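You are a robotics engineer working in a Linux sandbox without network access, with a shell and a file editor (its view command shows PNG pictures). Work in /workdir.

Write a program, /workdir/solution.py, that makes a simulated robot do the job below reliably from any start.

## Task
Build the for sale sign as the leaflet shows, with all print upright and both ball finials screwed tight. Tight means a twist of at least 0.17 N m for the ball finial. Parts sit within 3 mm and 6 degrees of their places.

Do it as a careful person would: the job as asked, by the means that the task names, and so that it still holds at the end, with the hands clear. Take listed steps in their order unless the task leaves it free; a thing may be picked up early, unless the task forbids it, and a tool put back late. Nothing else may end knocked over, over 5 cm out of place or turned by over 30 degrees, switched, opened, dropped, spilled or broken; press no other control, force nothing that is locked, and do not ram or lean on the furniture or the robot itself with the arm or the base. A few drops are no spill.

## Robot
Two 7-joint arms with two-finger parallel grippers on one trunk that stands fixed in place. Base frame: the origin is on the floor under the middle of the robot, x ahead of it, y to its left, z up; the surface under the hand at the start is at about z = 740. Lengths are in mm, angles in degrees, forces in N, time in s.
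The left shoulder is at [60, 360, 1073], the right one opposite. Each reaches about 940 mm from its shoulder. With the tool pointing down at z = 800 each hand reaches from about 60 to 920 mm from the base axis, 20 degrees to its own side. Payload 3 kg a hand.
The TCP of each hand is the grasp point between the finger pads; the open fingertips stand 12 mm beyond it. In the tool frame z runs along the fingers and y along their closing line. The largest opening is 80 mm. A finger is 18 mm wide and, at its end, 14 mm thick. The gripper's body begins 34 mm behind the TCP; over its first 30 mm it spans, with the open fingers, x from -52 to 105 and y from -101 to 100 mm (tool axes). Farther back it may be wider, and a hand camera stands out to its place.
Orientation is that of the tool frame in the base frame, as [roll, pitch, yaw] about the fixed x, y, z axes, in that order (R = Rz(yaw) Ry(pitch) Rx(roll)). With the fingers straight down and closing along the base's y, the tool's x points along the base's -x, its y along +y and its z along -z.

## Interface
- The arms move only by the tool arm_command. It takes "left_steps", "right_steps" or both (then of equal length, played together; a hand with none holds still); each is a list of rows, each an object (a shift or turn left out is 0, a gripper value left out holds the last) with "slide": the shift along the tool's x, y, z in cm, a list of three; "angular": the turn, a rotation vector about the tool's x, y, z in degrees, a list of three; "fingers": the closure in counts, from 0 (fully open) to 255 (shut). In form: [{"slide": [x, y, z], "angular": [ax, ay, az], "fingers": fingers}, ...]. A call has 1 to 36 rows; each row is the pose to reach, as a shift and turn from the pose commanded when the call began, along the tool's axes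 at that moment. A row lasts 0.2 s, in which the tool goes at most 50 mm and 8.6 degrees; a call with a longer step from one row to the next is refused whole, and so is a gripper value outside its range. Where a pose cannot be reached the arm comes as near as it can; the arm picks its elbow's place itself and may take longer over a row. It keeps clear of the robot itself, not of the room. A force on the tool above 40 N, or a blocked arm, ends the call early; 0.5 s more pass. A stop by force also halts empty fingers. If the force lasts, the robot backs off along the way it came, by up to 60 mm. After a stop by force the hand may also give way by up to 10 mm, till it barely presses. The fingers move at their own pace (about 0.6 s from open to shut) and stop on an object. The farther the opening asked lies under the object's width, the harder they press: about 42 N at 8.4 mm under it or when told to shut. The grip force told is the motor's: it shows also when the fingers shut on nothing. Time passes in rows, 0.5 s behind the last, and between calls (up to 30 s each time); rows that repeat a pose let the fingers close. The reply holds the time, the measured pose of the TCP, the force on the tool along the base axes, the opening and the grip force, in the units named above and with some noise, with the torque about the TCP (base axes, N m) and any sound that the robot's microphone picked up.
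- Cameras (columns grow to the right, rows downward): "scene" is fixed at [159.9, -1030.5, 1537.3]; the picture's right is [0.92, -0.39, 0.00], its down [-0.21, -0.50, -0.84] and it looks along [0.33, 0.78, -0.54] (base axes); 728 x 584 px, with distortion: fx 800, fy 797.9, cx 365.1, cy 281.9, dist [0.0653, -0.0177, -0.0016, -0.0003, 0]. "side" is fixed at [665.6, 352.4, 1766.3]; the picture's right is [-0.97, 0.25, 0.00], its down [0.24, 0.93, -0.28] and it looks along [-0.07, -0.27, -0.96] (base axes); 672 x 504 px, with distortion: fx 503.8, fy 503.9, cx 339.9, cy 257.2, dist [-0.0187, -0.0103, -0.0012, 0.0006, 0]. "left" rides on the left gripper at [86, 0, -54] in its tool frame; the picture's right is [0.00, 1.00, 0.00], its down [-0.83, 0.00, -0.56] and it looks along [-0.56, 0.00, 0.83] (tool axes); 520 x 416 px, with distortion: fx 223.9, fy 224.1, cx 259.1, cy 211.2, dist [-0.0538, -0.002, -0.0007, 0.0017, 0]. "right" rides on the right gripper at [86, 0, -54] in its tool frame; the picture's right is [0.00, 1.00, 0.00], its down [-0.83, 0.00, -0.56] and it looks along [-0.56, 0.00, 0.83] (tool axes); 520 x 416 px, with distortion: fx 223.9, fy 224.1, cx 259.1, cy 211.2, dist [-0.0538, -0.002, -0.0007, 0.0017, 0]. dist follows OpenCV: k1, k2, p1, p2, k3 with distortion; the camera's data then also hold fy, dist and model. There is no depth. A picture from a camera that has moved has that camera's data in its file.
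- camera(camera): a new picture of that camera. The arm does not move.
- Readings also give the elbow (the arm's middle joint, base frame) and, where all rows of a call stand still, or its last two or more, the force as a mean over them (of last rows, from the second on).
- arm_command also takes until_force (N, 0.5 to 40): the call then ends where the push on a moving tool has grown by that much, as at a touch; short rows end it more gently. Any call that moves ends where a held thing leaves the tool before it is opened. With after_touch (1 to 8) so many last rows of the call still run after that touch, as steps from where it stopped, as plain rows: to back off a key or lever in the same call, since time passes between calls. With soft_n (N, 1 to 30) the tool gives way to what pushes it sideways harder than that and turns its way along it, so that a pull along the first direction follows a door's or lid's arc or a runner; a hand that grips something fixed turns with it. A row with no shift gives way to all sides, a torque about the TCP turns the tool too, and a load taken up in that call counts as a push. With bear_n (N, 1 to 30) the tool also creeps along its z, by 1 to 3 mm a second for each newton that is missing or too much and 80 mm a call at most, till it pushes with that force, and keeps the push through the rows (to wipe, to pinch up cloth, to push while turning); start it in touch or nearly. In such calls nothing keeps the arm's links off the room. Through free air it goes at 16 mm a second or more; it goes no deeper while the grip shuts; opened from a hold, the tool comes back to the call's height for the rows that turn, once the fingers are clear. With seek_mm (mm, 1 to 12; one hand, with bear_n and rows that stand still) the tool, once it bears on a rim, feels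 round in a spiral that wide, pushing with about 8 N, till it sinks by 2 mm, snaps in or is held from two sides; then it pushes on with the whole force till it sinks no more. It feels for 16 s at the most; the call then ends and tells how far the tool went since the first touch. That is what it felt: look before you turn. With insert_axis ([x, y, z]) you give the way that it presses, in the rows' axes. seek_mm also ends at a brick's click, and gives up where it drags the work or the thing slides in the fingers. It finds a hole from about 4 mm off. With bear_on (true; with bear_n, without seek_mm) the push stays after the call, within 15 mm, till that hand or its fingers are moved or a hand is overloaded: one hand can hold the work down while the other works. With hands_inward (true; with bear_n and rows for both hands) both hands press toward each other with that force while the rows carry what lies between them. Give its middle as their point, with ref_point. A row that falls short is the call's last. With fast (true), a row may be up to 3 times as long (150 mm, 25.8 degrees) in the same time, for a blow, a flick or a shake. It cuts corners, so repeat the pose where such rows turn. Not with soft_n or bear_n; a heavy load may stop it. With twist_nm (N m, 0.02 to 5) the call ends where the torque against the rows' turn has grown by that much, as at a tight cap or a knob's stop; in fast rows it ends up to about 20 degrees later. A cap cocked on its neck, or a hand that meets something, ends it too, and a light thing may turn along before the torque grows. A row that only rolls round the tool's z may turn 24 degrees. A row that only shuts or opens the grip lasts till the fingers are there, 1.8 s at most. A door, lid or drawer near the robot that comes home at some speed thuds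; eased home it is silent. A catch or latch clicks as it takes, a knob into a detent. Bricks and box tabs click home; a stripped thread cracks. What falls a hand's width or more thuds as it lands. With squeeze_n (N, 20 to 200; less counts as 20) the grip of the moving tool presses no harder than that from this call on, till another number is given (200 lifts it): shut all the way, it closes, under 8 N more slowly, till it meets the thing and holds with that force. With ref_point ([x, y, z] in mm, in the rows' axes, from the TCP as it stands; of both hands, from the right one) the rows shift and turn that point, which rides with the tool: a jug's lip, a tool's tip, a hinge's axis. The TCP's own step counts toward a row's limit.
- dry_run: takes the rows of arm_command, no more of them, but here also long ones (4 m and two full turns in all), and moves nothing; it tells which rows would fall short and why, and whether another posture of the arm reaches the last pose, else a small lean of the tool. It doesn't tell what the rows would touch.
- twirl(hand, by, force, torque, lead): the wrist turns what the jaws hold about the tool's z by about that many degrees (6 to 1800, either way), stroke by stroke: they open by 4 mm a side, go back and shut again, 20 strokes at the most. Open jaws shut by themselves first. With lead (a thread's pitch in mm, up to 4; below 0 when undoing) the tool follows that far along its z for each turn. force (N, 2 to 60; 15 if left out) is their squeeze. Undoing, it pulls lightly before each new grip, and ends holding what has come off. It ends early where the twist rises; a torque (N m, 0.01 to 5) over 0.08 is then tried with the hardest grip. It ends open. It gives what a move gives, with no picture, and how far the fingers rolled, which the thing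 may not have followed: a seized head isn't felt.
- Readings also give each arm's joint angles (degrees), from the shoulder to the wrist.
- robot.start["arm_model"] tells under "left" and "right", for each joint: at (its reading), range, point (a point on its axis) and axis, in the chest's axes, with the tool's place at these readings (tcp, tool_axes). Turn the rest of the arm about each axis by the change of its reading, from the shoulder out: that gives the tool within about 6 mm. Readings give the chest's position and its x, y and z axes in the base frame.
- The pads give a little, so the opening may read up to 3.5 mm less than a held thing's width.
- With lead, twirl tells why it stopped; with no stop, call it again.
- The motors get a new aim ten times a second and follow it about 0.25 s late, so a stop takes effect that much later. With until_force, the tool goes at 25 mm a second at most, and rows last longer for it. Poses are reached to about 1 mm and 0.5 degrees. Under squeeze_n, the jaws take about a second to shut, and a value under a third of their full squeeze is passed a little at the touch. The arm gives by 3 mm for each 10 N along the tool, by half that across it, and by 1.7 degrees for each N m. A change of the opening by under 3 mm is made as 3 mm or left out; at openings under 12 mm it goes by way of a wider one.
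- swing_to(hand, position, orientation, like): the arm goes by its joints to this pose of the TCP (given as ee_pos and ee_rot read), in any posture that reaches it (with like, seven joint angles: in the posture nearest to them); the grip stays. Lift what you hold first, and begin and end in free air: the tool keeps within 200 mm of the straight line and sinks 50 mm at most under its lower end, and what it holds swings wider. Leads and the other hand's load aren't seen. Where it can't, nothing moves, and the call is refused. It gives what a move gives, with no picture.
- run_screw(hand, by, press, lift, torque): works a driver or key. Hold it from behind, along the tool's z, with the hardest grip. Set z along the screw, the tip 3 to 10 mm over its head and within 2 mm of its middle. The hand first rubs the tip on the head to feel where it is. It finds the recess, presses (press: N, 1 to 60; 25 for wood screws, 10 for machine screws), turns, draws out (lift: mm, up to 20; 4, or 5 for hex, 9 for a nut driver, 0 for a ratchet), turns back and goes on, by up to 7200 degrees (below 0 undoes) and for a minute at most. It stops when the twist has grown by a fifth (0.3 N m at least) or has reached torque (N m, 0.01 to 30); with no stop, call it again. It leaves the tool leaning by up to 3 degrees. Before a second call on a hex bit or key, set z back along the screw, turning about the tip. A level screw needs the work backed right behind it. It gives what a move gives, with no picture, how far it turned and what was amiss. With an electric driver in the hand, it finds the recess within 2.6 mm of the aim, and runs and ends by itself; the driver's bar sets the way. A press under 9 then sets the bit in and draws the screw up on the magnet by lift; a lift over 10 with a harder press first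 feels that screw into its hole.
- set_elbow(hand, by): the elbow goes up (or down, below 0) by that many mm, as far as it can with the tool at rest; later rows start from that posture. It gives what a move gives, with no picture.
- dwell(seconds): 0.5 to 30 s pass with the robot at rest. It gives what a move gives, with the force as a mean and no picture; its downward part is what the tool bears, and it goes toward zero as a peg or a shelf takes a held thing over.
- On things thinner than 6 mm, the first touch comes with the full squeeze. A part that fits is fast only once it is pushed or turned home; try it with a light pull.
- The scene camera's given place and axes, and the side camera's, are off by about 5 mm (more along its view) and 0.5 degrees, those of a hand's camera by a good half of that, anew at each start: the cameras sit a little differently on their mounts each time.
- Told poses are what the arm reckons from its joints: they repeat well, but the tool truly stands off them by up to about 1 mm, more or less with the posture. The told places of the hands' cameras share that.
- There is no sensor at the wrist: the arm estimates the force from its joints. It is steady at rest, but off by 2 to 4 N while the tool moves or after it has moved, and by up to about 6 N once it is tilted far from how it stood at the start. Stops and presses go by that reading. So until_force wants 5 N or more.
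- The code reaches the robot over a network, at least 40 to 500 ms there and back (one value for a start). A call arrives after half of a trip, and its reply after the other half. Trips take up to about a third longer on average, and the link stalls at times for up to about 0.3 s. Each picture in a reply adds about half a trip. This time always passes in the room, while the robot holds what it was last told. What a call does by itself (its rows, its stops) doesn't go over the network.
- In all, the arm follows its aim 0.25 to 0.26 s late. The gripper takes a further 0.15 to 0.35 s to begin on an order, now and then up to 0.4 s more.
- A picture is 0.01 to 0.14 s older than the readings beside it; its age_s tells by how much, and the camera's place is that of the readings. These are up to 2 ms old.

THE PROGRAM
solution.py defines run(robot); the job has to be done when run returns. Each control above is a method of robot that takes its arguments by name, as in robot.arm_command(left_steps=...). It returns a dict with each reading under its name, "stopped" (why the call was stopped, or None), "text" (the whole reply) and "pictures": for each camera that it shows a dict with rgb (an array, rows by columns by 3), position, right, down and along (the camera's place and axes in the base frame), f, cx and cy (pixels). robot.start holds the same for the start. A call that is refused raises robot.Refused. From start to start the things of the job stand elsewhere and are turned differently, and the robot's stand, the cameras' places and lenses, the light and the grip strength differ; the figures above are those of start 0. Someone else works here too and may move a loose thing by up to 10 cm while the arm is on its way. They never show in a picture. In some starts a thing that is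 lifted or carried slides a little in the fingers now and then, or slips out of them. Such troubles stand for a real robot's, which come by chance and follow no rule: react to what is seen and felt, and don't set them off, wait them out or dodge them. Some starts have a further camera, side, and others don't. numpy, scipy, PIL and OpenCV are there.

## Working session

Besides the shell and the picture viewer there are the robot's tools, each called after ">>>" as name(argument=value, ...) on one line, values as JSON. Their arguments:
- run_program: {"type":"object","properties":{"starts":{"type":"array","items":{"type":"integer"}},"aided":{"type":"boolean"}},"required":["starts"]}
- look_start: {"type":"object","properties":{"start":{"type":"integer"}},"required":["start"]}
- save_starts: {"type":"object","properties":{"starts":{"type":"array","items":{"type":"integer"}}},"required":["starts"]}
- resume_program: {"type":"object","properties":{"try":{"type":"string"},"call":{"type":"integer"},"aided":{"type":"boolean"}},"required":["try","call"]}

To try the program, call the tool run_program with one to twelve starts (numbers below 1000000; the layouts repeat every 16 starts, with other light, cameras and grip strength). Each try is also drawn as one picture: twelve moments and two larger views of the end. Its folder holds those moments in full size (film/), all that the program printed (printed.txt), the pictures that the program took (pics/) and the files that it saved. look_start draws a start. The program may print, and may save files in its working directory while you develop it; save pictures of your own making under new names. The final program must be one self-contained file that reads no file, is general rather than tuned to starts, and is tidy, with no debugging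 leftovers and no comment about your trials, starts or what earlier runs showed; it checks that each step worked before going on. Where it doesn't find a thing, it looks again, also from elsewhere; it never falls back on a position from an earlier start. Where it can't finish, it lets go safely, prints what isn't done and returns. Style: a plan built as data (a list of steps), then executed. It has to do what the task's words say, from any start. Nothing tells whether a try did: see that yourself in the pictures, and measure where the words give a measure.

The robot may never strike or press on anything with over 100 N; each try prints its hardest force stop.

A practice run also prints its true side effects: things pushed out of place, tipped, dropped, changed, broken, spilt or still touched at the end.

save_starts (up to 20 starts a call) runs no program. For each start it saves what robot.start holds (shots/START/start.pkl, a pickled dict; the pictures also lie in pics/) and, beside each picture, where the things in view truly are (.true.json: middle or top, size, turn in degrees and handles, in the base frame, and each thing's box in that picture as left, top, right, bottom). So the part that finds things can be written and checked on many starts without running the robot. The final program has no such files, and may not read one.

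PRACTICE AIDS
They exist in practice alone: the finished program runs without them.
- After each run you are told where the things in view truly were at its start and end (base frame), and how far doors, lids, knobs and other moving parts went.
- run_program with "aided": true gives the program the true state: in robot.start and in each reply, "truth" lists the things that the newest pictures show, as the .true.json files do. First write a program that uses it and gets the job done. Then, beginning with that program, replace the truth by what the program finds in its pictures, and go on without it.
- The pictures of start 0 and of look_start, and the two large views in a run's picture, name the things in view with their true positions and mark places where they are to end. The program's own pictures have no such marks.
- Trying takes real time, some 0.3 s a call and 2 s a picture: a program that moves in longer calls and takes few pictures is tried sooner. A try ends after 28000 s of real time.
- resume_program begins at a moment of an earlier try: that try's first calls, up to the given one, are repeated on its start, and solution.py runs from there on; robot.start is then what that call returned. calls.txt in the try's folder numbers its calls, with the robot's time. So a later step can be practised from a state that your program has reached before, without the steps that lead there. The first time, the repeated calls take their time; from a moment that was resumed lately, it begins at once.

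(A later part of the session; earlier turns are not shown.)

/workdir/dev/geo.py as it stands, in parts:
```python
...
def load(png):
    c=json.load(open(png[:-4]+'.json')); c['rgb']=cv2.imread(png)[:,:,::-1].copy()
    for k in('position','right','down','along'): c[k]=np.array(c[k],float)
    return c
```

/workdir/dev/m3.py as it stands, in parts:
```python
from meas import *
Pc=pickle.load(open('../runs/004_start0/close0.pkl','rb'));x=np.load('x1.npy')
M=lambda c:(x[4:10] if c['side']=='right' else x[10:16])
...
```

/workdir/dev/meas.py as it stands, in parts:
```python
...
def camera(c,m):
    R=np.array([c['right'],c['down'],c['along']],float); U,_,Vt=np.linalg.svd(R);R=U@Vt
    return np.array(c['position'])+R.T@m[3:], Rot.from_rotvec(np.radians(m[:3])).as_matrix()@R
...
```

View /workdir/tmp/a.png

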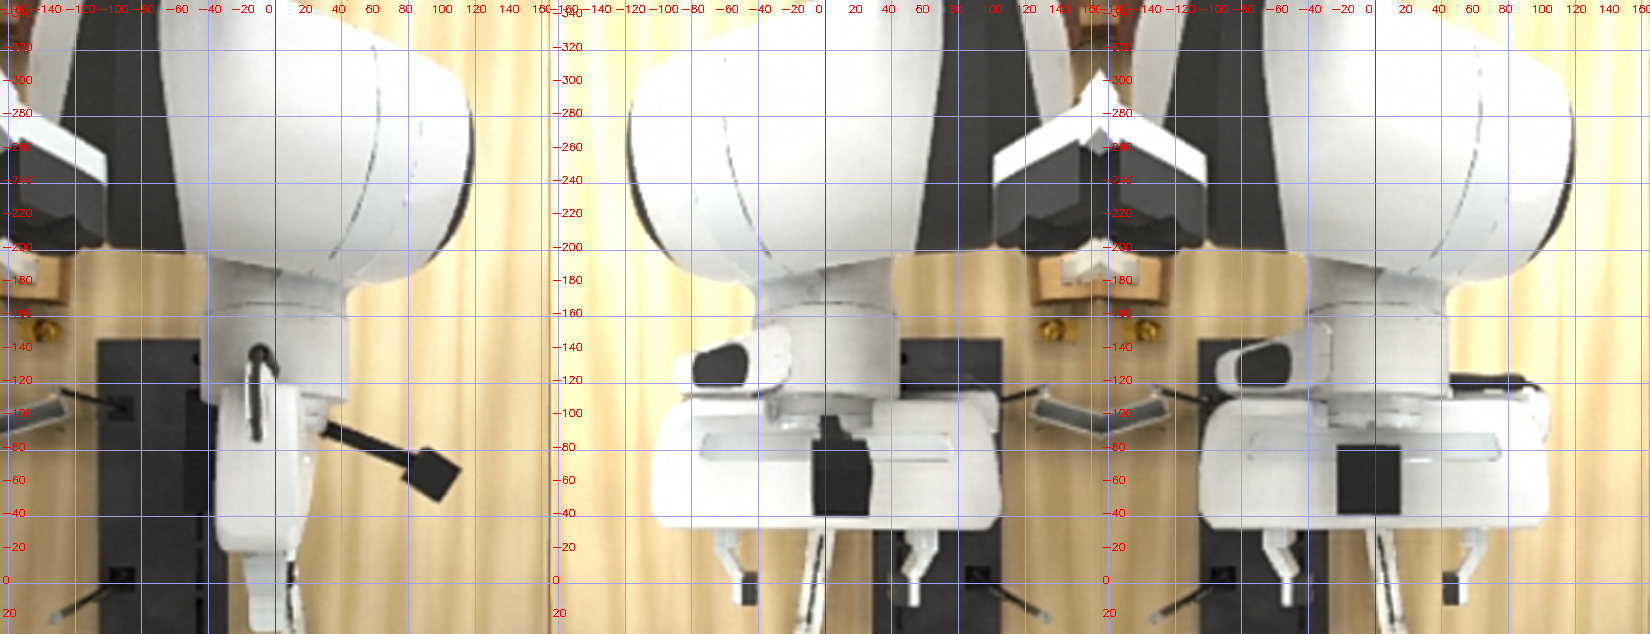

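```bash
cd /workdir
mkdir -p src; cat > src/a_head.py <<'E'
"""Builds the for sale sign of the leaflet with two arms and their hand cameras.

Lengths are in mm and angles in degrees. A pose is a 4 x 4 matrix.
"""
import itertools
from collections import namedtuple

import cv2
import numpy as np
from scipy import ndimage
from scipy.spatial.transform import Rotation

UP = np.array([0.0, 0.0, 1.0])
TABLE = 740.0


class Trouble(Exception):
    """A step did not work out."""


# ---------------------------------------------------------------- poses

def turn(axis, angle):
    """Rotation matrices about x, y or z for an angle or an array of angles."""
    angle = np.radians(angle)
    k = "xyz".index(axis)
    i, j = (k + 1) % 3, (k + 2) % 3
    rot = np.zeros(np.shape(angle) + (3, 3))
    rot[..., k, k] = 1
    rot[..., i, i] = rot[..., j, j] = np.cos(angle)
    rot[..., j, i] = np.sin(angle)
    rot[..., i, j] = -np.sin(angle)
    return rot


def pose(at=(0, 0, 0), rot=np.eye(3)):
    at = np.asarray(at, float)
    out = np.zeros(np.broadcast_shapes(at.shape[:-1], rot.shape[:-2]) + (4, 4))
    out[..., :3, :3], out[..., :3, 3], out[..., 3, 3] = rot, at, 1
    return out


def flat(x, y, z, yaw=0.0):
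    return pose((x, y, z), turn("z", yaw))


def moved(frame, shift):
    return pose(shift) @ frame


def carry(frame, points):
    return np.asarray(points, float) @ frame[:3, :3].T + frame[:3, 3]


def rotvec(rot):
    return Rotation.from_matrix(rot).as_rotvec(degrees=True)


def spun(vector):
    return Rotation.from_rotvec(vector, degrees=True).as_matrix()


def yaw_of(frame):
    return np.degrees(np.arctan2(frame[1, 0], frame[0, 0]))


def wrapped(angle):
    return (angle + 180.0) % 360.0 - 180.0


def unit(vector):
    return vector / np.maximum(np.linalg.norm(vector, axis=-1, keepdims=True), 1e-9)


def between(a, b, part):
    """The pose that lies this part of the way from a to b."""
    rot = a[:3, :3] @ spun(part * rotvec(a[:3, :3].T @ b[:3, :3]))
    return pose(a[:3, 3] + part * (b[:3, 3] - a[:3, 3]), rot)


def apart(a, b):
    """Distance and angle between two poses."""
    return np.linalg.norm(a[:3, 3] - b[:3, 3]), np.linalg.norm(rotvec(a[:3, :3].T @ b[:3, :3]))


def pointing(yaw, lean=0.0):
    """Tool pointing down, camera looking along yaw, the fingers leaning that way by lean."""
    return turn("z", yaw) @ turn("y", 180.0 - np.asarray(lean, float))


inv = np.linalg.inv


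E
cat > src/b_kin.py <<'E'
# ---------------------------------------------------------------- kinematics

UPPER_ARM = np.array([82.5, 0.0, 316.0])
FOREARM = np.array([-82.5, 0.0, 384.0])
WRIST = np.array([-88.0, 0.0, 207.1])
STRAIGHT_ELBOW = 26.76


class Chain:
    """Forward and closed-form inverse kinematics of one arm, in its joint readings."""

    def __init__(self, start, side):
        model = start["arm_model"][side]
        self.shoulder = np.array(start["chest position"]) + model["point"][0]
        way = np.sign(model["axis"][0][2])
        self.sign = np.array([way, 1, way, 1, way, 1, way])
        self.low, self.high = np.array(model["range"], float).T

    def frames(self, joints):
        """Poses of the elbow, the forearm's end, the wrist and the tool."""
        q = np.moveaxis(np.asarray(joints) * self.sign, -1, 0)
        upper = turn("z", q[0]) @ turn("y", q[1]) @ turn("z", q[2])
        lower = upper @ turn("y", q[3])
        fore = lower @ turn("z", q[4])
        wrist = fore @ turn("y", q[5])
        elbow_at = self.shoulder + upper @ UPPER_ARM
        wrist_at = elbow_at + lower @ FOREARM
        tool = pose(wrist_at + wrist @ WRIST, wrist @ turn("z", q[6]))
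        return pose(elbow_at, lower), pose(wrist_at, fore), pose(wrist_at, wrist), tool

    def slack(self, tools):
        """How many mm of stretch the arm has to spare at these tool poses."""
        way = tools[..., :3, 3] - WRIST[2] * tools[..., :3, 2] - self.shoulder
        along = (way * tools[..., :3, 2]).sum(-1)
        across = np.sqrt(np.maximum((way * way).sum(-1) - along ** 2, 0)) + WRIST[0]
        return np.linalg.norm(UPPER_ARM) + np.linalg.norm(FOREARM) - np.hypot(along, across)

    def solve(self, tools, near=None):
        """The easiest posture for each tool pose and its strain (inf where there is none)."""
        rolls = np.arange(self.low[6] + 4, self.high[6] - 3, 3.0)
        back = turn("z", -rolls * self.sign[6])
        offset = np.einsum("nij,kj->nki", tools[:, :3, :3], back @ WRIST)
        way = tools[:, None, :3, 3] - offset - self.shoulder
        a, b = np.linalg.norm(UPPER_ARM), np.linalg.norm(FOREARM)
        bend = ((way * way).sum(-1) - a * a - b * b) / (2 * a * b)
        n, k = np.nonzero(abs(bend) < 1)
        q4 = STRAIGHT_ELBOW + np.degrees(np.arccos(bend[n, k]))
        wrist = tools[n, :3, :3] @ back[k]
        seen = np.einsum("nji,nj->ni", wrist, way[n, k])
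        span = turn("y", -q4) @ UPPER_ARM + FOREARM
        ok = abs(seen[:, 1]) < abs(span[:, 0])
        n, k, q4, wrist, seen, span = (np.concatenate([v[ok]] * 2) for v in (n, k, q4, wrist, seen, span))
        q5 = np.degrees(np.arcsin(-seen[:, 1] / span[:, 0]))
        q5[len(n) // 2:] = wrapped(180 - q5[len(n) // 2:])
        q6 = np.arctan2(span[:, 0] * np.cos(np.radians(q5)), span[:, 2]) - np.arctan2(seen[:, 0], seen[:, 2])
        q6 = wrapped(np.degrees(q6) - 70) + 70
        upper = wrist @ turn("y", -q6) @ turn("z", -q5) @ turn("y", -q4)
        lean = np.where(upper[:, 0, 2] < 0, -1.0, 1.0)
        q1 = np.degrees(np.arctan2(lean * upper[:, 1, 2], lean * upper[:, 0, 2]))
        q2 = lean * np.degrees(np.arccos(np.clip(upper[:, 2, 2], -1, 1)))
        q3 = np.degrees(np.arctan2(lean * upper[:, 2, 1], -lean * upper[:, 2, 0]))
        q = np.stack([q1, q2, q3, q4, q5, q6, rolls[k] * self.sign[6]], -1) * self.sign
        room = np.minimum(q - self.low, self.high - q)
        swivel = np.degrees(np.arcsin(np.clip(upper[:, 2, 1], -1, 1)))
        strain = (swivel / 35) ** 2 + (q3 / 90) ** 2 + (q5 / 110) ** 2 + (np.maximum(0, 28 - room) ** 2).sum(1) / 150
        strain += (np.maximum(0, 50 - q4) / 12) ** 2
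        strain[room.min(1) < 4] = np.inf
        rank = strain if near is None else strain * 0.2 + (((q - near[n]) / 15) ** 2).sum(1)
        order = np.argsort(-rank)
        joints, strains = np.zeros((len(tools), 7)), np.full(len(tools), np.inf)
        joints[n[order]], strains[n[order]] = q[order], strain[order]
        return joints, strains


E
cat > dev/tk.py <<'E'
exec(open('src/a_head.py').read()+open('src/b_kin.py').read())
import pickle,time
np.set_printoptions(suppress=True,linewidth=200,precision=1)
s=pickle.load(open('shots/0/start.pkl','rb'));C={k:Chain(s,k) for k in('left','right')}
P=pickle.load(open('runs/004_start0/close0.pkl','rb'))
for c in P[::2]:
    ch=C[c['side']];T=pose(c['tp'],c['tR']);F=ch.frames(c['q'])[3];q,st=ch.solve(T[None])
    print(np.array(apart(T,F)),np.array(c['q']),q[0],st,np.array(apart(ch.frames(q[0])[3],T)),round(ch.slack(T)))
t=time.time();C['right'].solve(np.repeat(pose([600,-100,900],pointing(0))[None],2000,0));print(time.time()-t)
for y in (-500,-280,-60):
  for x in (520,700): print(x,y,C['right'].solve(pose([x,y,1130],pointing(0,-15))[None]))
E
python3 dev/tk.py
```

```text
[0.5 0. ] [22.8 48.9  8.9 59.2  5.5 94.1 29.3] [29.2 48.7 -2.1 59.  12.9 94.8 26. ] [0.] [0. 0.] 28
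[1.2 0.1] [  10.8   26.3   24.1  106.1  -36.1   37.1 -122. ] [  35.7   24.1   -3.2  107.5  -18.1   32.7 -133. ] [0.] [0. 0.] 172
[0.6 0.1] [ 36.7  10.5   1.7 131.2 -41.7  23.5  74.7] [ 40.9  10.5  -2.5 131.4 -40.5  23.   74. ] [0.1] [0. 0.] 289
[1.2 0.1] [33.3 46.3  6.7 88.7 -6.9 45.4 42.8] [40.3 46.1 -1.7 88.8  1.7 45.2 38. ] [0.] [0. 0.] 102
[1.3 0.1] [32.3 48.4 11.6 83.   1.8 66.3 30.7] [40.6 47.8  1.  82.8 10.4 66.9 26. ] [0.] [0. 0.] 84
[0.3 0.1] [ 12.9  19.5   3.6 141.9  -3.1  18.7 -26.5] [ 15.4  19.5   1.5 141.9  -1.   18.7 -28. ] [0.] [0. 0.] 329
[0.2 0.1] [ -0.3  27.2  -3.4 119.6   2.7  33.4 -87.6] [ -4.9  27.2   1.1 119.6  -1.1  33.5 -85. ] [0.] [0. 0.] 221
[0.4 0.1] [ 14.1  24.5  -7.9 113.6   2.6  27.3   5.5] [  9.4  24.3  -3.1 113.5  -1.3  27.4   8. ] [0.] [0. 0.] 195
[0.6 0.1] [ 20.3  56.8  -2.3  55.8   1.5  75.7 -10.4] [ 19.7  56.8  -1.2  55.9   0.5  75.7 -10. ] [0.] [0. 0.] 23
[1.2 0.1] [ 22.5  37.5  17.6  80.9 -26.9  77.9 -42.7] [ 38.   36.1  -3.2  81.6 -14.9  74.9 -49. ] [0.] [0. 0.] 81
[0.4 0. ] [23.7 28.5  5.6 96.8 21.5 53.7 85.6] [22.6 28.6  6.9 96.8 20.8 53.6 86. ] [0.1] [0. 0.] 131
[0.5 0. ] [ -5.7  27.3   9.2 108.5 -19.7  46.7 -73.9] [  6.3  27.   -3.8 108.9 -11.7  45.3 -79. ] [0.] [0. 0.] 176
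0.30463290214538574
520 -500 (array([[-38.7,  -5. ,  22.6, 113. ,  -2.3,  86. , -16. ]]), array([0.1]))
700 -500 (array([[ -7.2,  31. ,  -6.3,  63.9,  -0.1,  99.9, -13. ]]), array([0.]))
520 -280 (array([[  4. ,  -6.8,   4.6, 115.4,   2.8,  86.3,   8. ]]), array([0.]))
700 -280 (array([[ 2.4, 28.4,  6. , 67.9, -0.8, 98.7,  8. ]]), array([0.]))
520 -60 (array([[31.2,  6.4, -0.9, 99.8,  7.6, 86.8, 29. ]]), array([0.]))
700 -60 (array([[0., 0., 0., 0., 0., 0., 0.]]), array([inf]))
```

```bash
cd /workdir; cat dev/lib0.py > /dev/null; cat src/a_head.py src/b_kin.py > dev/lib1.py; cat >> dev/lib1.py <<'E'
import pickle
class Arm:
    def __init__(s,robot,side):
        s.robot=robot;s.side=side;s.chain=Chain(robot.start,side);s.take(robot.start);s.aim=s.at.copy()
    def take(s,r):
        s.r=r;s.at=pose(r[s.side+'_ee_pos'],Rotation.from_euler('xyz',r[s.side+'_ee_rot'],degrees=True).as_matrix())
        s.f=np.array(r[s.side+'_wrist_force']);s.o=r[s.side+'_opening'];s.q=np.array(r[s.side+'_joint angles'])
    def rows(s,P,f=None,**kw):
        rows=[]
        for T in P:
            D=inv(s.aim)@T;d={'slide':(D[:3,3]/10).tolist(),'angular':rotvec(D[:3,:3]).tolist()}
            if f is not None:d['fingers']=f
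            rows.append(d)
        r=s.robot.arm_command(**{s.side+'_steps':rows},**kw);s.take(r);s.aim=P[-1].copy()
        if r['stopped'] or any('reach' in k for k in r): print('STOP',r['stopped'],[(k,r[k]) for k in r if 'reach' in k]);s.aim=s.at.copy()
        return r
    def go(s,T,step=40,hold=0,**kw):
        d,a=apart(s.aim,T);n=max(1,int(np.ceil(max(d/step,a/8))))
        return s.rows([between(s.aim,T,k/n) for k in range(1,n+1)]+[T]*hold,**kw)
    def swing(s,T):
        q,st=s.chain.solve(T[None])
        if not np.isfinite(st[0]): print('no ik');return None
        try: r=s.robot.swing_to(hand=s.side,position=T[:3,3].tolist(),orientation=Rotation.from_matrix(T[:3,:3]).as_euler('xyz',degrees=True).tolist(),like=q[0].tolist())
        except s.robot.Refused as e: print('refused',e);return None
        s.take(r);s.aim=T.copy();s.like=q[0]
        return r
    def look(s,tag=''):
        r=s.robot.camera(camera=s.side);s.take(r);c=r['pictures'][s.side];c.update(tool=s.at,side=s.side,tag=tag,opening=s.o,q=s.q,truth=r.get('truth'));return c
E
cat dev/lib1.py > solution.py; cat >> solution.py <<'E'
def run(robot):
    np.set_printoptions(suppress=True,linewidth=200,precision=1)
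    A={k:Arm(robot,k) for k in('left','right')};pics=[]
    T={}
    for t in robot.start['truth']: T[t['name']]=t
    b=np.array(T['sign base']['centre']);b[2]=764
    A['left'].swing(pose([380,520,1100],pointing(0)))
    for side,sg in (('right',-1),('left',1)):
        a=A[side]
        for x,y,yaw in ((440,420,0),(660,430,0),(660,170,0),(440,100,0)):
            t0=a.r['time'];a.swing(pose([x,sg*y,1110],pointing(yaw)));pics.append(a.look('survey'))
        for yaw in (0,90,180):
            best=None
            for lean in (-15,0,10):
                R=pointing(-sg*yaw,lean);al=R@[-.5614,0,.8276];P=pose(b-al*330-R@[86,0,-54],R)
                if np.isfinite(a.chain.solve(P[None])[1][0]) and a.chain.slack(P)>8: best=P;break
            if best is None: continue
            if a.swing(best): pics.append(a.look('base'))
        a.swing(pose([380,sg*520,1100],pointing(0)))
    pickle.dump(pics,open('survey.pkl','wb'))
E
python3 - <<'E'
import re
s=open('/workdir/solution.py').read()
s=s.replace("for t in robot.start['truth']: T[t['name']]=t","tr=robot.start['truth']\n    for t in (tr['things'] if isinstance(tr,dict) else tr): T[t['name']]=t")
open('/workdir/solution.py','w').write(s)
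E
```

```text
(no output)
```

>>> run_program(starts=[2,5], aided=true)

```text
start 2: the program crashed; ended at 5 s after 3 calls; force stops 0; side effects: none; picture: runs/006_start2/film.png
truly, at the start (base frame, mm): sign base middle [622.0, -79.0, 827.0], turned -91.0 degrees; phone strip middle [708.0, 208.0, 762.0], turned -97.0 degrees; for sale panel middle [767.0, 201.0, 792.0], turned -97.0 degrees; open house plate middle [648.0, 216.0, 765.0], turned -97.0 degrees; green feature tile middle [581.0, 164.0, 769.0], turned -97.0 degrees; teal feature tile middle [596.0, 283.0, 769.0], turned -97.0 degrees; orange feature tile middle [589.0, 223.0, 769.0], turned -97.0 degrees; grooved post middle [737.0, -290.0, 816.0], turned -82.0 degrees; grooved post middle [754.0, -409.0, 816.0], turned -82.0 degrees; top rail middle [450.0, -85.0, 747.0], turned -94.0 degrees; card holder middle [453.0, -296.0, 757.0], turned 108.0 degrees; business card pack middle [752.0, 6.0, 765.0], turned -132.0 degrees; desk pen middle [746.0, -350.0, 806.0], turned -82.0 degrees; ball finial middle [351.0, -347.0, 752.0], turned -130.0 degrees; ball finial middle [567.0, -443.0, 752.0], turned -134.0 degrees; slotted panel holder middle [678.0, 212.0, 750.0], turned -97.0 degrees
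truly, at the end (base frame, mm): sign base middle [622.0, -79.0, 827.0], turned -91.0 degrees; phone strip middle [708.0, 208.0, 762.0], turned -97.0 degrees; for sale panel middle [767.0, 201.0, 792.0], turned -97.0 degrees; open house plate middle [648.0, 216.0, 765.0], turned -97.0 degrees; green feature tile middle [581.0, 164.0, 769.0], turned -97.0 degrees; teal feature tile middle [596.0, 283.0, 769.0], turned -97.0 degrees; orange feature tile middle [589.0, 223.0, 769.0], turned -97.0 degrees; grooved post middle [737.0, -290.0, 816.0], turned -82.0 degrees; grooved post middle [754.0, -409.0, 816.0], turned -82.0 degrees; top rail middle [450.0, -85.0, 747.0], turned -94.0 degrees; card holder middle [453.0, -296.0, 757.0], turned 108.0 degrees; business card pack middle [752.0, 6.0, 765.0], turned -132.0 degrees; desk pen middle [746.0, -350.0, 806.0], turned -82.0 degrees; ball finial middle [351.0, -347.0, 752.0], turned -130.0 degrees; ball finial middle [567.0, -443.0, 752.0], turned -134.0 degrees; fan blade middle [530.0, -638.0, 766.0], turned 90.0 degrees
Traceback (most recent call last):
  File "solution.py", line 207, in run
    t0=a.r['time'];a.swing(pose([x,sg*y,1110],pointing(yaw)));pics.append(a.look('survey'))
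                                                                          ~~~~~~^^^^^^^^^^
  File "solution.py", line 195, in look
    r=s.robot.camera(camera=s.side);s.take(r);c=r['pictures'][s.side];c.update(tool=s.at,side=s.side,tag=tag,opening=s.o,q=s.q,truth=r.get('truth'));return c
                                    ~~~~~~^^^
  File "solution.py", line 173, in take
    s.r=r;s.at=pose(r[s.side+'_ee_pos'],Rotation.from_euler('xyz',r[s.side+'_ee_rot'],degrees=True).as_matrix())
                    ~^^^^^^^^^^^^^^^^^^
KeyError: 'right_ee_pos'

start 5: the program crashed; ended at 5 s after 3 calls; force stops 0; side effects: none; picture: runs/006_start5/film.png
truly, at the start (base frame, mm): sign base middle [800.0, -96.0, 827.0], turned 68.0 degrees; phone strip middle [770.0, 214.0, 762.0], turned -80.0 degrees; for sale panel middle [829.0, 225.0, 792.0], turned -80.0 degrees; open house plate middle [711.0, 203.0, 765.0], turned -80.0 degrees; green feature tile middle [663.0, 133.0, 769.0], turned -80.0 degrees; teal feature tile middle [642.0, 251.0, 769.0], turned -80.0 degrees; orange feature tile middle [652.0, 192.0, 769.0], turned -80.0 degrees; grooved post middle [881.0, -328.0, 816.0], turned -83.0 degrees; grooved post middle [896.0, -448.0, 816.0], turned -83.0 degrees; top rail middle [520.0, -91.0, 747.0], turned 27.0 degrees; card holder middle [506.0, -288.0, 757.0], turned -117.0 degrees; business card pack middle [636.0, -378.0, 765.0], turned 159.0 degrees; desk pen middle [889.0, -388.0, 806.0], turned -83.0 degrees; ball finial middle [756.0, -322.0, 752.0], turned -91.0 degrees; ball finial middle [656.0, -454.0, 752.0], turned -109.0 degrees; slotted panel holder middle [741.0, 208.0, 750.0], turned -80.0 degrees
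truly, at the end (base frame, mm): sign base middle [800.0, -96.0, 827.0], turned 68.0 degrees; phone strip middle [770.0, 214.0, 762.0], turned -80.0 degrees; for sale panel middle [829.0, 225.0, 792.0], turned -80.0 degrees; open house plate middle [711.0, 203.0, 765.0], turned -80.0 degrees; green feature tile middle [663.0, 133.0, 769.0], turned -80.0 degrees; teal feature tile middle [642.0, 251.0, 769.0], turned -80.0 degrees; orange feature tile middle [652.0, 192.0, 769.0], turned -80.0 degrees; grooved post middle [881.0, -328.0, 816.0], turned -83.0 degrees; grooved post middle [896.0, -448.0, 816.0], turned -83.0 degrees; top rail middle [520.0, -91.0, 747.0], turned 27.0 degrees; card holder middle [506.0, -288.0, 757.0], turned -117.0 degrees; business card pack middle [636.0, -378.0, 765.0], turned 159.0 degrees; desk pen middle [889.0, -388.0, 806.0], turned -83.0 degrees; ball finial middle [756.0, -322.0, 752.0], turned -91.0 degrees; ball finial middle [656.0, -454.0, 752.0], turned -109.0 degrees; fan blade middle [630.0, -638.0, 766.0], turned 90.0 degrees
Traceback (most recent call last):
  File "solution.py", line 207, in run
    t0=a.r['time'];a.swing(pose([x,sg*y,1110],pointing(yaw)));pics.append(a.look('survey'))
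                                                                          ~~~~~~^^^^^^^^^^
  File "solution.py", line 195, in look
    r=s.robot.camera(camera=s.side);s.take(r);c=r['pictures'][s.side];c.update(tool=s.at,side=s.side,tag=tag,opening=s.o,q=s.q,truth=r.get('truth'));return c
                                    ~~~~~~^^^
  File "solution.py", line 173, in take
    s.r=r;s.at=pose(r[s.side+'_ee_pos'],Rotation.from_euler('xyz',r[s.side+'_ee_rot'],degrees=True).as_matrix())
                    ~^^^^^^^^^^^^^^^^^^
KeyError: 'right_ee_pos'
```

```bash
cd /workdir; ls runs; cat runs/*_start5/calls.txt | tr '\n' ';'
```

```text
002_start1
003_start0
004_start0
005_start0
006_start2
006_start5
1 2.3 s swing_to;2 4.2 s swing_to;3 4.4 s camera;
```

```bash
cd /workdir; sed -i "s/r=s.robot.camera(camera=s.side);s.take(r);/r=s.robot.camera(camera=s.side);/" solution.py dev/lib1.py
```

```text
(no output)
```

>>> run_program(starts=[2,5,7,8,10,13,14,4], aided=true)

```text
start 2: the program ran to its end; ended at 56 s after 31 calls; force stops 0; side effects: none; picture: runs/007_start2/film.png
truly, at the start (base frame, mm): sign base middle [622.0, -79.0, 827.0], turned -91.0 degrees; phone strip middle [708.0, 208.0, 762.0], turned -97.0 degrees; for sale panel middle [767.0, 201.0, 792.0], turned -97.0 degrees; open house plate middle [648.0, 216.0, 765.0], turned -97.0 degrees; green feature tile middle [581.0, 164.0, 769.0], turned -97.0 degrees; teal feature tile middle [596.0, 283.0, 769.0], turned -97.0 degrees; orange feature tile middle [589.0, 223.0, 769.0], turned -97.0 degrees; grooved post middle [737.0, -290.0, 816.0], turned -82.0 degrees; grooved post middle [754.0, -409.0, 816.0], turned -82.0 degrees; top rail middle [450.0, -85.0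, 747.0], turned -94.0 degrees; card holder middle [453.0, -296.0, 757.0], turned 108.0 degrees; business card pack middle [752.0, 6.0, 765.0], turned -132.0 degrees; desk pen middle [746.0, -350.0, 806.0], turned -82.0 degrees; ball finial middle [351.0, -347.0, 752.0], turned -130.0 degrees; ball finial middle [567.0, -443.0, 752.0], turned -134.0 degrees; slotted panel holder middle [678.0, 212.0, 750.0], turned -97.0 degrees
truly, at the end (base frame, mm): sign base middle [622.0, -79.0, 827.0], turned -91.0 degrees; phone strip middle [708.0, 208.0, 762.0], turned -97.0 degrees; for sale panel middle [767.0, 201.0, 792.0], turned -97.0 degrees; open house plate middle [648.0, 216.0, 765.0], turned -97.0 degrees; green feature tile middle [581.0, 164.0, 769.0], turned -97.0 degrees; teal feature tile middle [596.0, 283.0, 769.0], turned -97.0 degrees; orange feature tile middle [589.0, 223.0, 769.0], turned -97.0 degrees; grooved post middle [737.0, -290.0, 816.0], turned -82.0 degrees; grooved post middle [754.0, -409.0, 816.0], turned -82.0 degrees; top rail middle [450.0, -85.0, 747.0], turned -94.0 degrees; card holder middle [453.0, -296.0, 757.0], turned 108.0 degrees; business card pack middle [752.0, 6.0, 765.0], turned -132.0 degrees; desk pen middle [746.0, -350.0, 806.0], turned -82.0 degrees; ball finial middle [351.0, -347.0, 752.0], turned -130.0 degrees; ball finial middle [567.0, -443.0, 752.0], turned -134.0 degrees; fan blade middle [530.0, -638.0, 766.0], turned 90.0 degrees

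start 5: the program ran to its end; ended at 46 s after 29 calls; force stops 0; side effects: none; picture: runs/007_start5/film.png
truly, at the start (base frame, mm): sign base middle [800.0, -96.0, 827.0], turned 68.0 degrees; phone strip middle [770.0, 214.0, 762.0], turned -80.0 degrees; for sale panel middle [829.0, 225.0, 792.0], turned -80.0 degrees; open house plate middle [711.0, 203.0, 765.0], turned -80.0 degrees; green feature tile middle [663.0, 133.0, 769.0], turned -80.0 degrees; teal feature tile middle [642.0, 251.0, 769.0], turned -80.0 degrees; orange feature tile middle [652.0, 192.0, 769.0], turned -80.0 degrees; grooved post middle [881.0, -328.0, 816.0], turned -83.0 degrees; grooved post middle [896.0, -448.0, 816.0], turned -83.0 degrees; top rail middle [520.0, -91.0, 747.0], turned 27.0 degrees; card holder middle [506.0, -288.0, 757.0], turned -117.0 degrees; business card pack middle [636.0, -378.0, 765.0], turned 159.0 degrees; desk pen middle [889.0, -388.0, 806.0], turned -83.0 degrees; ball finial middle [756.0, -322.0, 752.0], turned -91.0 degrees; ball finial middle [656.0, -454.0, 752.0], turned -109.0 degrees; slotted panel holder middle [741.0, 208.0, 750.0], turned -80.0 degrees
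truly, at the end (base frame, mm): sign base middle [800.0, -96.0, 827.0], turned 68.0 degrees; phone strip middle [770.0, 214.0, 762.0], turned -80.0 degrees; for sale panel middle [829.0, 225.0, 792.0], turned -80.0 degrees; open house plate middle [711.0, 203.0, 765.0], turned -80.0 degrees; green feature tile middle [663.0, 133.0, 769.0], turned -80.0 degrees; teal feature tile middle [642.0, 251.0, 769.0], turned -80.0 degrees; orange feature tile middle [652.0, 192.0, 769.0], turned -80.0 degrees; grooved post middle [881.0, -328.0, 816.0], turned -83.0 degrees; grooved post middle [896.0, -448.0, 816.0], turned -83.0 degrees; top rail middle [520.0, -91.0, 747.0], turned 27.0 degrees; card holder middle [506.0, -288.0, 757.0], turned -117.0 degrees; business card pack middle [636.0, -378.0, 765.0], turned 159.0 degrees; desk pen middle [889.0, -388.0, 806.0], turned -83.0 degrees; ball finial middle [756.0, -322.0, 752.0], turned -91.0 degrees; ball finial middle [656.0, -454.0, 752.0], turned -109.0 degrees; fan blade middle [630.0, -638.0, 766.0], turned 90.0 degrees

start 7: the program ran to its end; ended at 55 s after 31 calls; force stops 0; side effects: none; picture: runs/007_start7/film.png
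truly, at the start (base frame, mm): sign base middle [654.0, -118.0, 827.0], turned -89.0 degrees; phone strip middle [756.0, 234.0, 762.0], turned -85.0 degrees; for sale panel middle [815.0, 239.0, 792.0], turned -85.0 degrees; open house plate middle [696.0, 229.0, 765.0], turned -85.0 degrees; green feature tile middle [641.0, 164.0, 769.0], turned -85.0 degrees; teal feature tile middle [631.0, 283.0, 769.0], turned -85.0 degrees; orange feature tile middle [636.0, 224.0, 769.0], turned -85.0 degrees; grooved post middle [769.0, -391.0, 816.0], turned -93.0 degrees; grooved post middle [762.0, -510.0, 816.0], turned -93.0 degrees; top rail middle [462.0, 65.0, 747.0], turned -88.0 degrees; card holder middle [482.0, -162.0, 757.0], turned 26.0 degrees; business card pack middle [483.0, -386.0, 765.0], turned 27.0 degrees; desk pen middle [766.0, -451.0, 806.0], turned -93.0 degrees; ball finial middle [580.0, -453.0, 752.0], turned -99.0 degrees; ball finial middle [944.0, -315.0, 752.0], turned 48.0 degrees; slotted panel holder middle [726.0, 231.0, 750.0], turned -85.0 degrees
truly, at the end (base frame, mm): sign base middle [654.0, -118.0, 827.0], turned -89.0 degrees; phone strip middle [756.0, 234.0, 762.0], turned -85.0 degrees; for sale panel middle [815.0, 239.0, 792.0], turned -85.0 degrees; open house plate middle [696.0, 229.0, 765.0], turned -85.0 degrees; green feature tile middle [641.0, 164.0, 769.0], turned -85.0 degrees; teal feature tile middle [631.0, 283.0, 769.0], turned -85.0 degrees; orange feature tile middle [636.0, 224.0, 769.0], turned -85.0 degrees; grooved post middle [769.0, -391.0, 816.0], turned -93.0 degrees; grooved post middle [762.0, -510.0, 816.0], turned -93.0 degrees; top rail middle [462.0, 65.0, 747.0], turned -88.0 degrees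; card holder middle [482.0, -162.0, 757.0], turned 26.0 degrees; business card pack middle [483.0, -386.0, 765.0], turned 27.0 degrees; desk pen middle [766.0, -451.0, 806.0], turned -93.0 degrees; ball finial middle [580.0, -453.0, 752.0], turned -99.0 degrees; ball finial middle [944.0, -315.0, 752.0], turned 48.0 degrees; fan blade middle [580.0, -638.0, 766.0], turned 90.0 degrees

start 8: the program ran to its end; ended at 47 s after 31 calls; force stops 0; side effects: none; picture: runs/007_start8/film.png
truly, at the start (base frame, mm): sign base middle [716.0, 53.0, 827.0], turned -106.0 degrees; phone strip middle [720.0, 388.0, 762.0], turned -87.0 degrees; for sale panel middle [780.0, 391.0, 792.0], turned -87.0 degrees; open house plate middle [661.0, 385.0, 765.0], turned -87.0 degrees; green feature tile middle [603.0, 323.0, 769.0], turned -87.0 degrees; teal feature tile middle [598.0, 443.0, 769.0], turned -87.0 degrees; orange feature tile middle [601.0, 383.0, 769.0], turned -87.0 degrees; grooved post middle [813.0, -201.0, 816.0], turned -88.0 degrees; grooved post middle [817.0, -321.0, 816.0], turned -88.0 degrees; top rail middle [558.0, 0.0, 747.0], turned -85.0 degrees; card holder middle [603.0, -271.0, 757.0], turned 145.0 degrees; business card pack middle [913.0, -308.0, 765.0], turned 66.0 degrees; desk pen middle [815.0, -261.0, 806.0], turned -88.0 degrees; ball finial middle [615.0, -170.0, 752.0], turned 64.0 degrees; ball finial middle [692.0, -306.0, 752.0], turned 15.0 degrees; fan blade middle [580.0, -488.0, 766.0], turned 90.0 degrees
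truly, at the end (base frame, mm): sign base middle [716.0, 53.0, 827.0], turned -106.0 degrees; phone strip middle [720.0, 388.0, 762.0], turned -87.0 degrees; for sale panel middle [780.0, 391.0, 792.0], turned -87.0 degrees; open house plate middle [661.0, 385.0, 765.0], turned -87.0 degrees; green feature tile middle [603.0, 323.0, 769.0], turned -87.0 degrees; teal feature tile middle [598.0, 443.0, 769.0], turned -87.0 degrees; orange feature tile middle [601.0, 383.0, 769.0], turned -87.0 degrees; grooved post middle [813.0, -201.0, 816.0], turned -88.0 degrees; grooved post middle [817.0, -321.0, 816.0], turned -88.0 degrees; top rail middle [558.0, 0.0, 747.0], turned -85.0 degrees; card holder middle [603.0, -271.0, 757.0], turned 145.0 degrees; business card pack middle [913.0, -308.0, 765.0], turned 66.0 degrees; desk pen middle [815.0, -261.0, 806.0], turned -88.0 degrees; ball finial middle [615.0, -170.0, 752.0], turned 64.0 degrees; ball finial middle [692.0, -306.0, 752.0], turned 15.0 degrees; fan blade middle [580.0, -488.0, 766.0], turned 90.0 degrees

start 10: the program ran to its end; ended at 48 s after 29 calls; force stops 0; side effects: none; picture: runs/007_start10/film.png
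truly, at the start (base frame, mm): sign base middle [713.0, -117.0, 827.0], turned -90.0 degrees; phone strip middle [801.0, 204.0, 762.0], turned -93.0 degrees; for sale panel middle [861.0, 201.0, 792.0], turned -93.0 degrees; open house plate middle [741.0, 207.0, 765.0], turned -93.0 degrees; green feature tile middle [678.0, 150.0, 769.0], turned -93.0 degrees; teal feature tile middle [685.0, 270.0, 769.0], turned -93.0 degrees; orange feature tile middle [682.0, 210.0, 769.0], turned -93.0 degrees; grooved post middle [845.0, -339.0, 816.0], turned -84.0 degrees; grooved post middle [859.0, -458.0, 816.0], turned -84.0 degrees; top rail middle [532.0, 74.0, 747.0], turned 126.0 degrees; card holder middle [653.0, -337.0, 757.0], turned 157.0 degrees; business card pack middle [762.0, -374.0, 765.0], turned 112.0 degrees; desk pen middle [852.0, -398.0, 806.0], turned -84.0 degrees; ball finial middle [898.0, -95.0, 752.0], turned -40.0 degrees; ball finial middle [837.0, -225.0, 752.0], turned 151.0 degrees; slotted panel holder middle [771.0, 205.0, 750.0], turned -93.0 degrees
truly, at the end (base frame, mm): sign base middle [713.0, -117.0, 827.0], turned -90.0 degrees; phone strip middle [801.0, 204.0, 762.0], turned -93.0 degrees; for sale panel middle [861.0, 201.0, 792.0], turned -93.0 degrees; open house plate middle [741.0, 207.0, 765.0], turned -93.0 degrees; green feature tile middle [678.0, 150.0, 769.0], turned -93.0 degrees; teal feature tile middle [685.0, 270.0, 769.0], turned -93.0 degrees; orange feature tile middle [682.0, 210.0, 769.0], turned -93.0 degrees; grooved post middle [845.0, -339.0, 816.0], turned -84.0 degrees; grooved post middle [859.0, -458.0, 816.0], turned -84.0 degrees; top rail middle [532.0, 74.0, 747.0], turned 126.0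 degrees; card holder middle [653.0, -337.0, 757.0], turned 157.0 degrees; business card pack middle [762.0, -374.0, 765.0], turned 112.0 degrees; desk pen middle [852.0, -398.0, 806.0], turned -84.0 degrees; ball finial middle [898.0, -95.0, 752.0], turned -40.0 degrees; ball finial middle [837.0, -225.0, 752.0], turned 151.0 degrees; fan blade middle [630.0, -588.0, 766.0], turned 90.0 degrees

start 13: the program ran to its end; ended at 50 s after 29 calls; force stops 0; side effects: none; picture: runs/007_start13/film.png
truly, at the start (base frame, mm): sign base middle [753.0, -53.0, 827.0], turned 92.0 degrees; phone strip middle [546.0, 115.0, 762.0], turned -106.0 degrees; for sale panel middle [604.0, 99.0, 792.0], turned -106.0 degrees; open house plate middle [489.0, 132.0, 765.0], turned -106.0 degrees; green feature tile middle [415.0, 90.0, 769.0], turned -106.0 degrees; teal feature tile middle [447.0, 205.0, 769.0], turned -106.0 degrees; orange feature tile middle [431.0, 148.0, 769.0], turned -106.0 degrees; grooved post middle [783.0, -312.0, 816.0], turned -90.0 degrees; grooved post middle [782.0, -432.0, 816.0], turned -90.0 degrees; top rail middle [560.0, -117.0, 747.0], turned 33.0 degrees; card holder middle [430.0, -336.0, 757.0], turned -63.0 degrees; business card pack middle [418.0, -240.0, 765.0], turned 146.0 degrees; desk pen middle [782.0, -372.0, 806.0], turned -90.0 degrees; ball finial middle [572.0, -269.0, 752.0], turned -63.0 degrees; ball finial middle [635.0, -231.0, 752.0], turned -36.0 degrees; slotted panel holder middle [517.0, 123.0, 750.0], turned -106.0 degrees
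truly, at the end (base frame, mm): sign base middle [753.0, -53.0, 827.0], turned 92.0 degrees; phone strip middle [546.0, 115.0, 762.0], turned -106.0 degrees; for sale panel middle [604.0, 99.0, 792.0], turned -106.0 degrees; open house plate middle [489.0, 132.0, 765.0], turned -106.0 degrees; green feature tile middle [415.0, 90.0, 769.0], turned -106.0 degrees; teal feature tile middle [447.0, 205.0, 769.0], turned -106.0 degrees; orange feature tile middle [431.0, 148.0, 769.0], turned -106.0 degrees; grooved post middle [783.0, -312.0, 816.0], turned -90.0 degrees; grooved post middle [782.0, -432.0, 816.0], turned -90.0 degrees; top rail middle [560.0, -117.0, 747.0], turned 33.0 degrees; card holder middle [430.0, -336.0, 757.0], turned -63.0 degrees; business card pack middle [418.0, -240.0, 765.0], turned 146.0 degrees; desk pen middle [782.0, -372.0, 806.0], turned -90.0 degrees; ball finial middle [572.0, -269.0, 752.0], turned -63.0 degrees; ball finial middle [635.0, -231.0, 752.0], turned -36.0 degrees; fan blade middle [530.0, -588.0, 766.0], turned 90.0 degrees

start 14: the program ran to its end; ended at 45 s after 31 calls; force stops 0; side effects: none; picture: runs/007_start14/film.png
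truly, at the start (base frame, mm): sign base middle [685.0, -123.0, 827.0], turned -93.0 degrees; phone strip middle [672.0, 209.0, 762.0], turned -117.0 degrees; for sale panel middle [726.0, 182.0, 792.0], turned -117.0 degrees; open house plate middle [619.0, 237.0, 765.0], turned -117.0 degrees; green feature tile middle [538.0, 210.0, 769.0], turned -117.0 degrees; teal feature tile middle [593.0, 317.0, 769.0], turned -117.0 degrees; orange feature tile middle [565.0, 264.0, 769.0], turned -117.0 degrees; grooved post middle [770.0, -330.0, 816.0], turned -90.0 degrees; grooved post middle [770.0, -450.0, 816.0], turned -90.0 degrees; top rail middle [460.0, -95.0, 747.0], turned 150.0 degrees; card holder middle [574.0, -357.0, 757.0], turned -90.0 degrees; business card pack middle [451.0, -404.0, 765.0], turned 174.0 degrees; desk pen middle [770.0, -390.0, 806.0], turned -90.0 degrees; ball finial middle [485.0, -320.0, 752.0], turned -142.0 degrees; ball finial middle [876.0, -354.0, 752.0], turned -20.0 degrees; slotted panel holder middle [646.0, 223.0, 750.0], turned -117.0 degrees
truly, at the end (base frame, mm): sign base middle [685.0, -123.0, 827.0], turned -93.0 degrees; phone strip middle [672.0, 209.0, 762.0], turned -117.0 degrees; for sale panel middle [726.0, 182.0, 792.0], turned -117.0 degrees; open house plate middle [619.0, 237.0, 765.0], turned -117.0 degrees; green feature tile middle [538.0, 210.0, 769.0], turned -117.0 degrees; teal feature tile middle [593.0, 317.0, 769.0], turned -117.0 degrees; orange feature tile middle [565.0, 264.0, 769.0], turned -117.0 degrees; grooved post middle [770.0, -330.0, 816.0], turned -90.0 degrees; grooved post middle [770.0, -450.0, 816.0], turned -90.0 degrees; top rail middle [460.0, -95.0, 747.0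], turned 150.0 degrees; card holder middle [574.0, -357.0, 757.0], turned -90.0 degrees; business card pack middle [451.0, -404.0, 765.0], turned 174.0 degrees; desk pen middle [770.0, -390.0, 806.0], turned -90.0 degrees; ball finial middle [485.0, -320.0, 752.0], turned -142.0 degrees; ball finial middle [876.0, -354.0, 752.0], turned -20.0 degrees; fan blade middle [530.0, -638.0, 766.0], turned 90.0 degrees

start 4: the program ran to its end; ended at 43 s after 31 calls; force stops 0; side effects: none; picture: runs/007_start4/film.png
truly, at the start (base frame, mm): sign base middle [578.0, -13.0, 827.0], turned -171.0 degrees; phone strip middle [766.0, 286.0, 762.0], turned -88.0 degrees; for sale panel middle [826.0, 288.0, 792.0], turned -88.0 degrees; open house plate middle [707.0, 284.0, 765.0], turned -88.0 degrees; green feature tile middle [649.0, 222.0, 769.0], turned -88.0 degrees; teal feature tile middle [644.0, 342.0, 769.0], turned -88.0 degrees; orange feature tile middle [647.0, 282.0, 769.0], turned -88.0 degrees; grooved post middle [771.0, -180.0, 816.0], turned -78.0 degrees; grooved post middle [797.0, -297.0, 816.0], turned -78.0 degrees; top rail middle [560.0, -241.0, 747.0], turned -76.0 degrees; card holder middle [870.0, 32.0, 757.0], turned -118.0 degrees; business card pack middle [574.0, -461.0, 765.0], turned 82.0 degrees; desk pen middle [784.0, -238.0, 806.0], turned -78.0 degrees; ball finial middle [848.0, -424.0, 752.0], turned -137.0 degrees; ball finial middle [652.0, -249.0, 752.0], turned 37.0 degrees; slotted panel holder middle [736.0, 285.0, 750.0], turned -88.0 degrees
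truly, at the end (base frame, mm): sign base middle [578.0, -13.0, 827.0], turned -171.0 degrees; phone strip middle [766.0, 286.0, 762.0], turned -88.0 degrees; for sale panel middle [826.0, 288.0, 792.0], turned -88.0 degrees; open house plate middle [707.0, 284.0, 765.0], turned -88.0 degrees; green feature tile middle [649.0, 222.0, 769.0], turned -88.0 degrees; teal feature tile middle [644.0, 342.0, 769.0], turned -88.0 degrees; orange feature tile middle [647.0, 282.0, 769.0], turned -88.0 degrees; grooved post middle [771.0, -180.0, 816.0], turned -78.0 degrees; grooved post middle [797.0, -297.0, 816.0], turned -78.0 degrees; top rail middle [560.0, -241.0, 747.0], turned -76.0 degrees; card holder middle [870.0, 32.0, 757.0], turned -118.0 degrees; business card pack middle [574.0, -461.0, 765.0], turned 82.0 degrees; desk pen middle [784.0, -238.0, 806.0], turned -78.0 degrees; ball finial middle [848.0, -424.0, 752.0], turned -137.0 degrees; ball finial middle [652.0, -249.0, 752.0], turned 37.0 degrees; fan blade middle [630.0, -588.0, 766.0], turned 90.0 degrees
```

```bash
cd /workdir; ls runs; cat runs/007_start5/calls.txt | tr '\n' ';'
```

```text
002_start1
003_start0
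004_start0
005_start0
006_start2
006_start5
007_start10
007_start13
007_start14
007_start2
007_start4
007_start5
007_start7
007_start8
1 2.3 s swing_to;2 4.2 s swing_to;3 4.4 s camera;4 6.6 s swing_to;5 6.7 s camera;6 9.1 s swing_to;7 9.3 s camera;8 12.1 s swing_to;9 12.3 s camera;10 14.6 s swing_to;11 14.7 s camera;12 18.1 s swing_to;13 18.2 s camera;14 21.1 s swing_to;15 21.3 s camera;16 25.3 s swing_to;17 27.0 s swing_to;18 27.1 s camera;19 29.4 s swing_to;20 29.6 s camera;21 32.2 s swing_to;22 32.4 s camera;23 35.1 s swing_to;24 35.3 s camera;25 38.6 s swing_to;26 38.8 s camera;27 42.3 s swing_to;28 42.5 s camera;29 46.4 s swing_to;
```

```bash
cd /workdir
cat > dev/truth.py <<'E'
import json,glob
TRUTH={}
for s in range(16):
    T={}
    for f in glob.glob(f'/workdir/shots/{s}/pics/*.true.json'):
        for t in json.load(open(f))['things']: T[(t['name'],tuple(t['centre']))]=t
    TRUTH[s]=list(T.values())
E
python3 - <<'E'
import pickle,cv2,numpy as np
ims=[]
for s,i in ((2,1),(5,2),(7,1),(8,1),(10,2),(13,0),(14,2),(4,2),(2,8)):
    P=pickle.load(open(f'runs/007_start{s}/survey.pkl','rb'));im=P[i]['rgb'][:,:,::-1].copy();cv2.putText(im,str(s),(5,25),0,.8,(0,0,255),2);ims.append(im)
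cv2.imwrite('tmp/a.png',np.vstack([np.hstack(ims[i:i+3]) for i in range(0,9,3)]))
E
```

```text
(no output)
```

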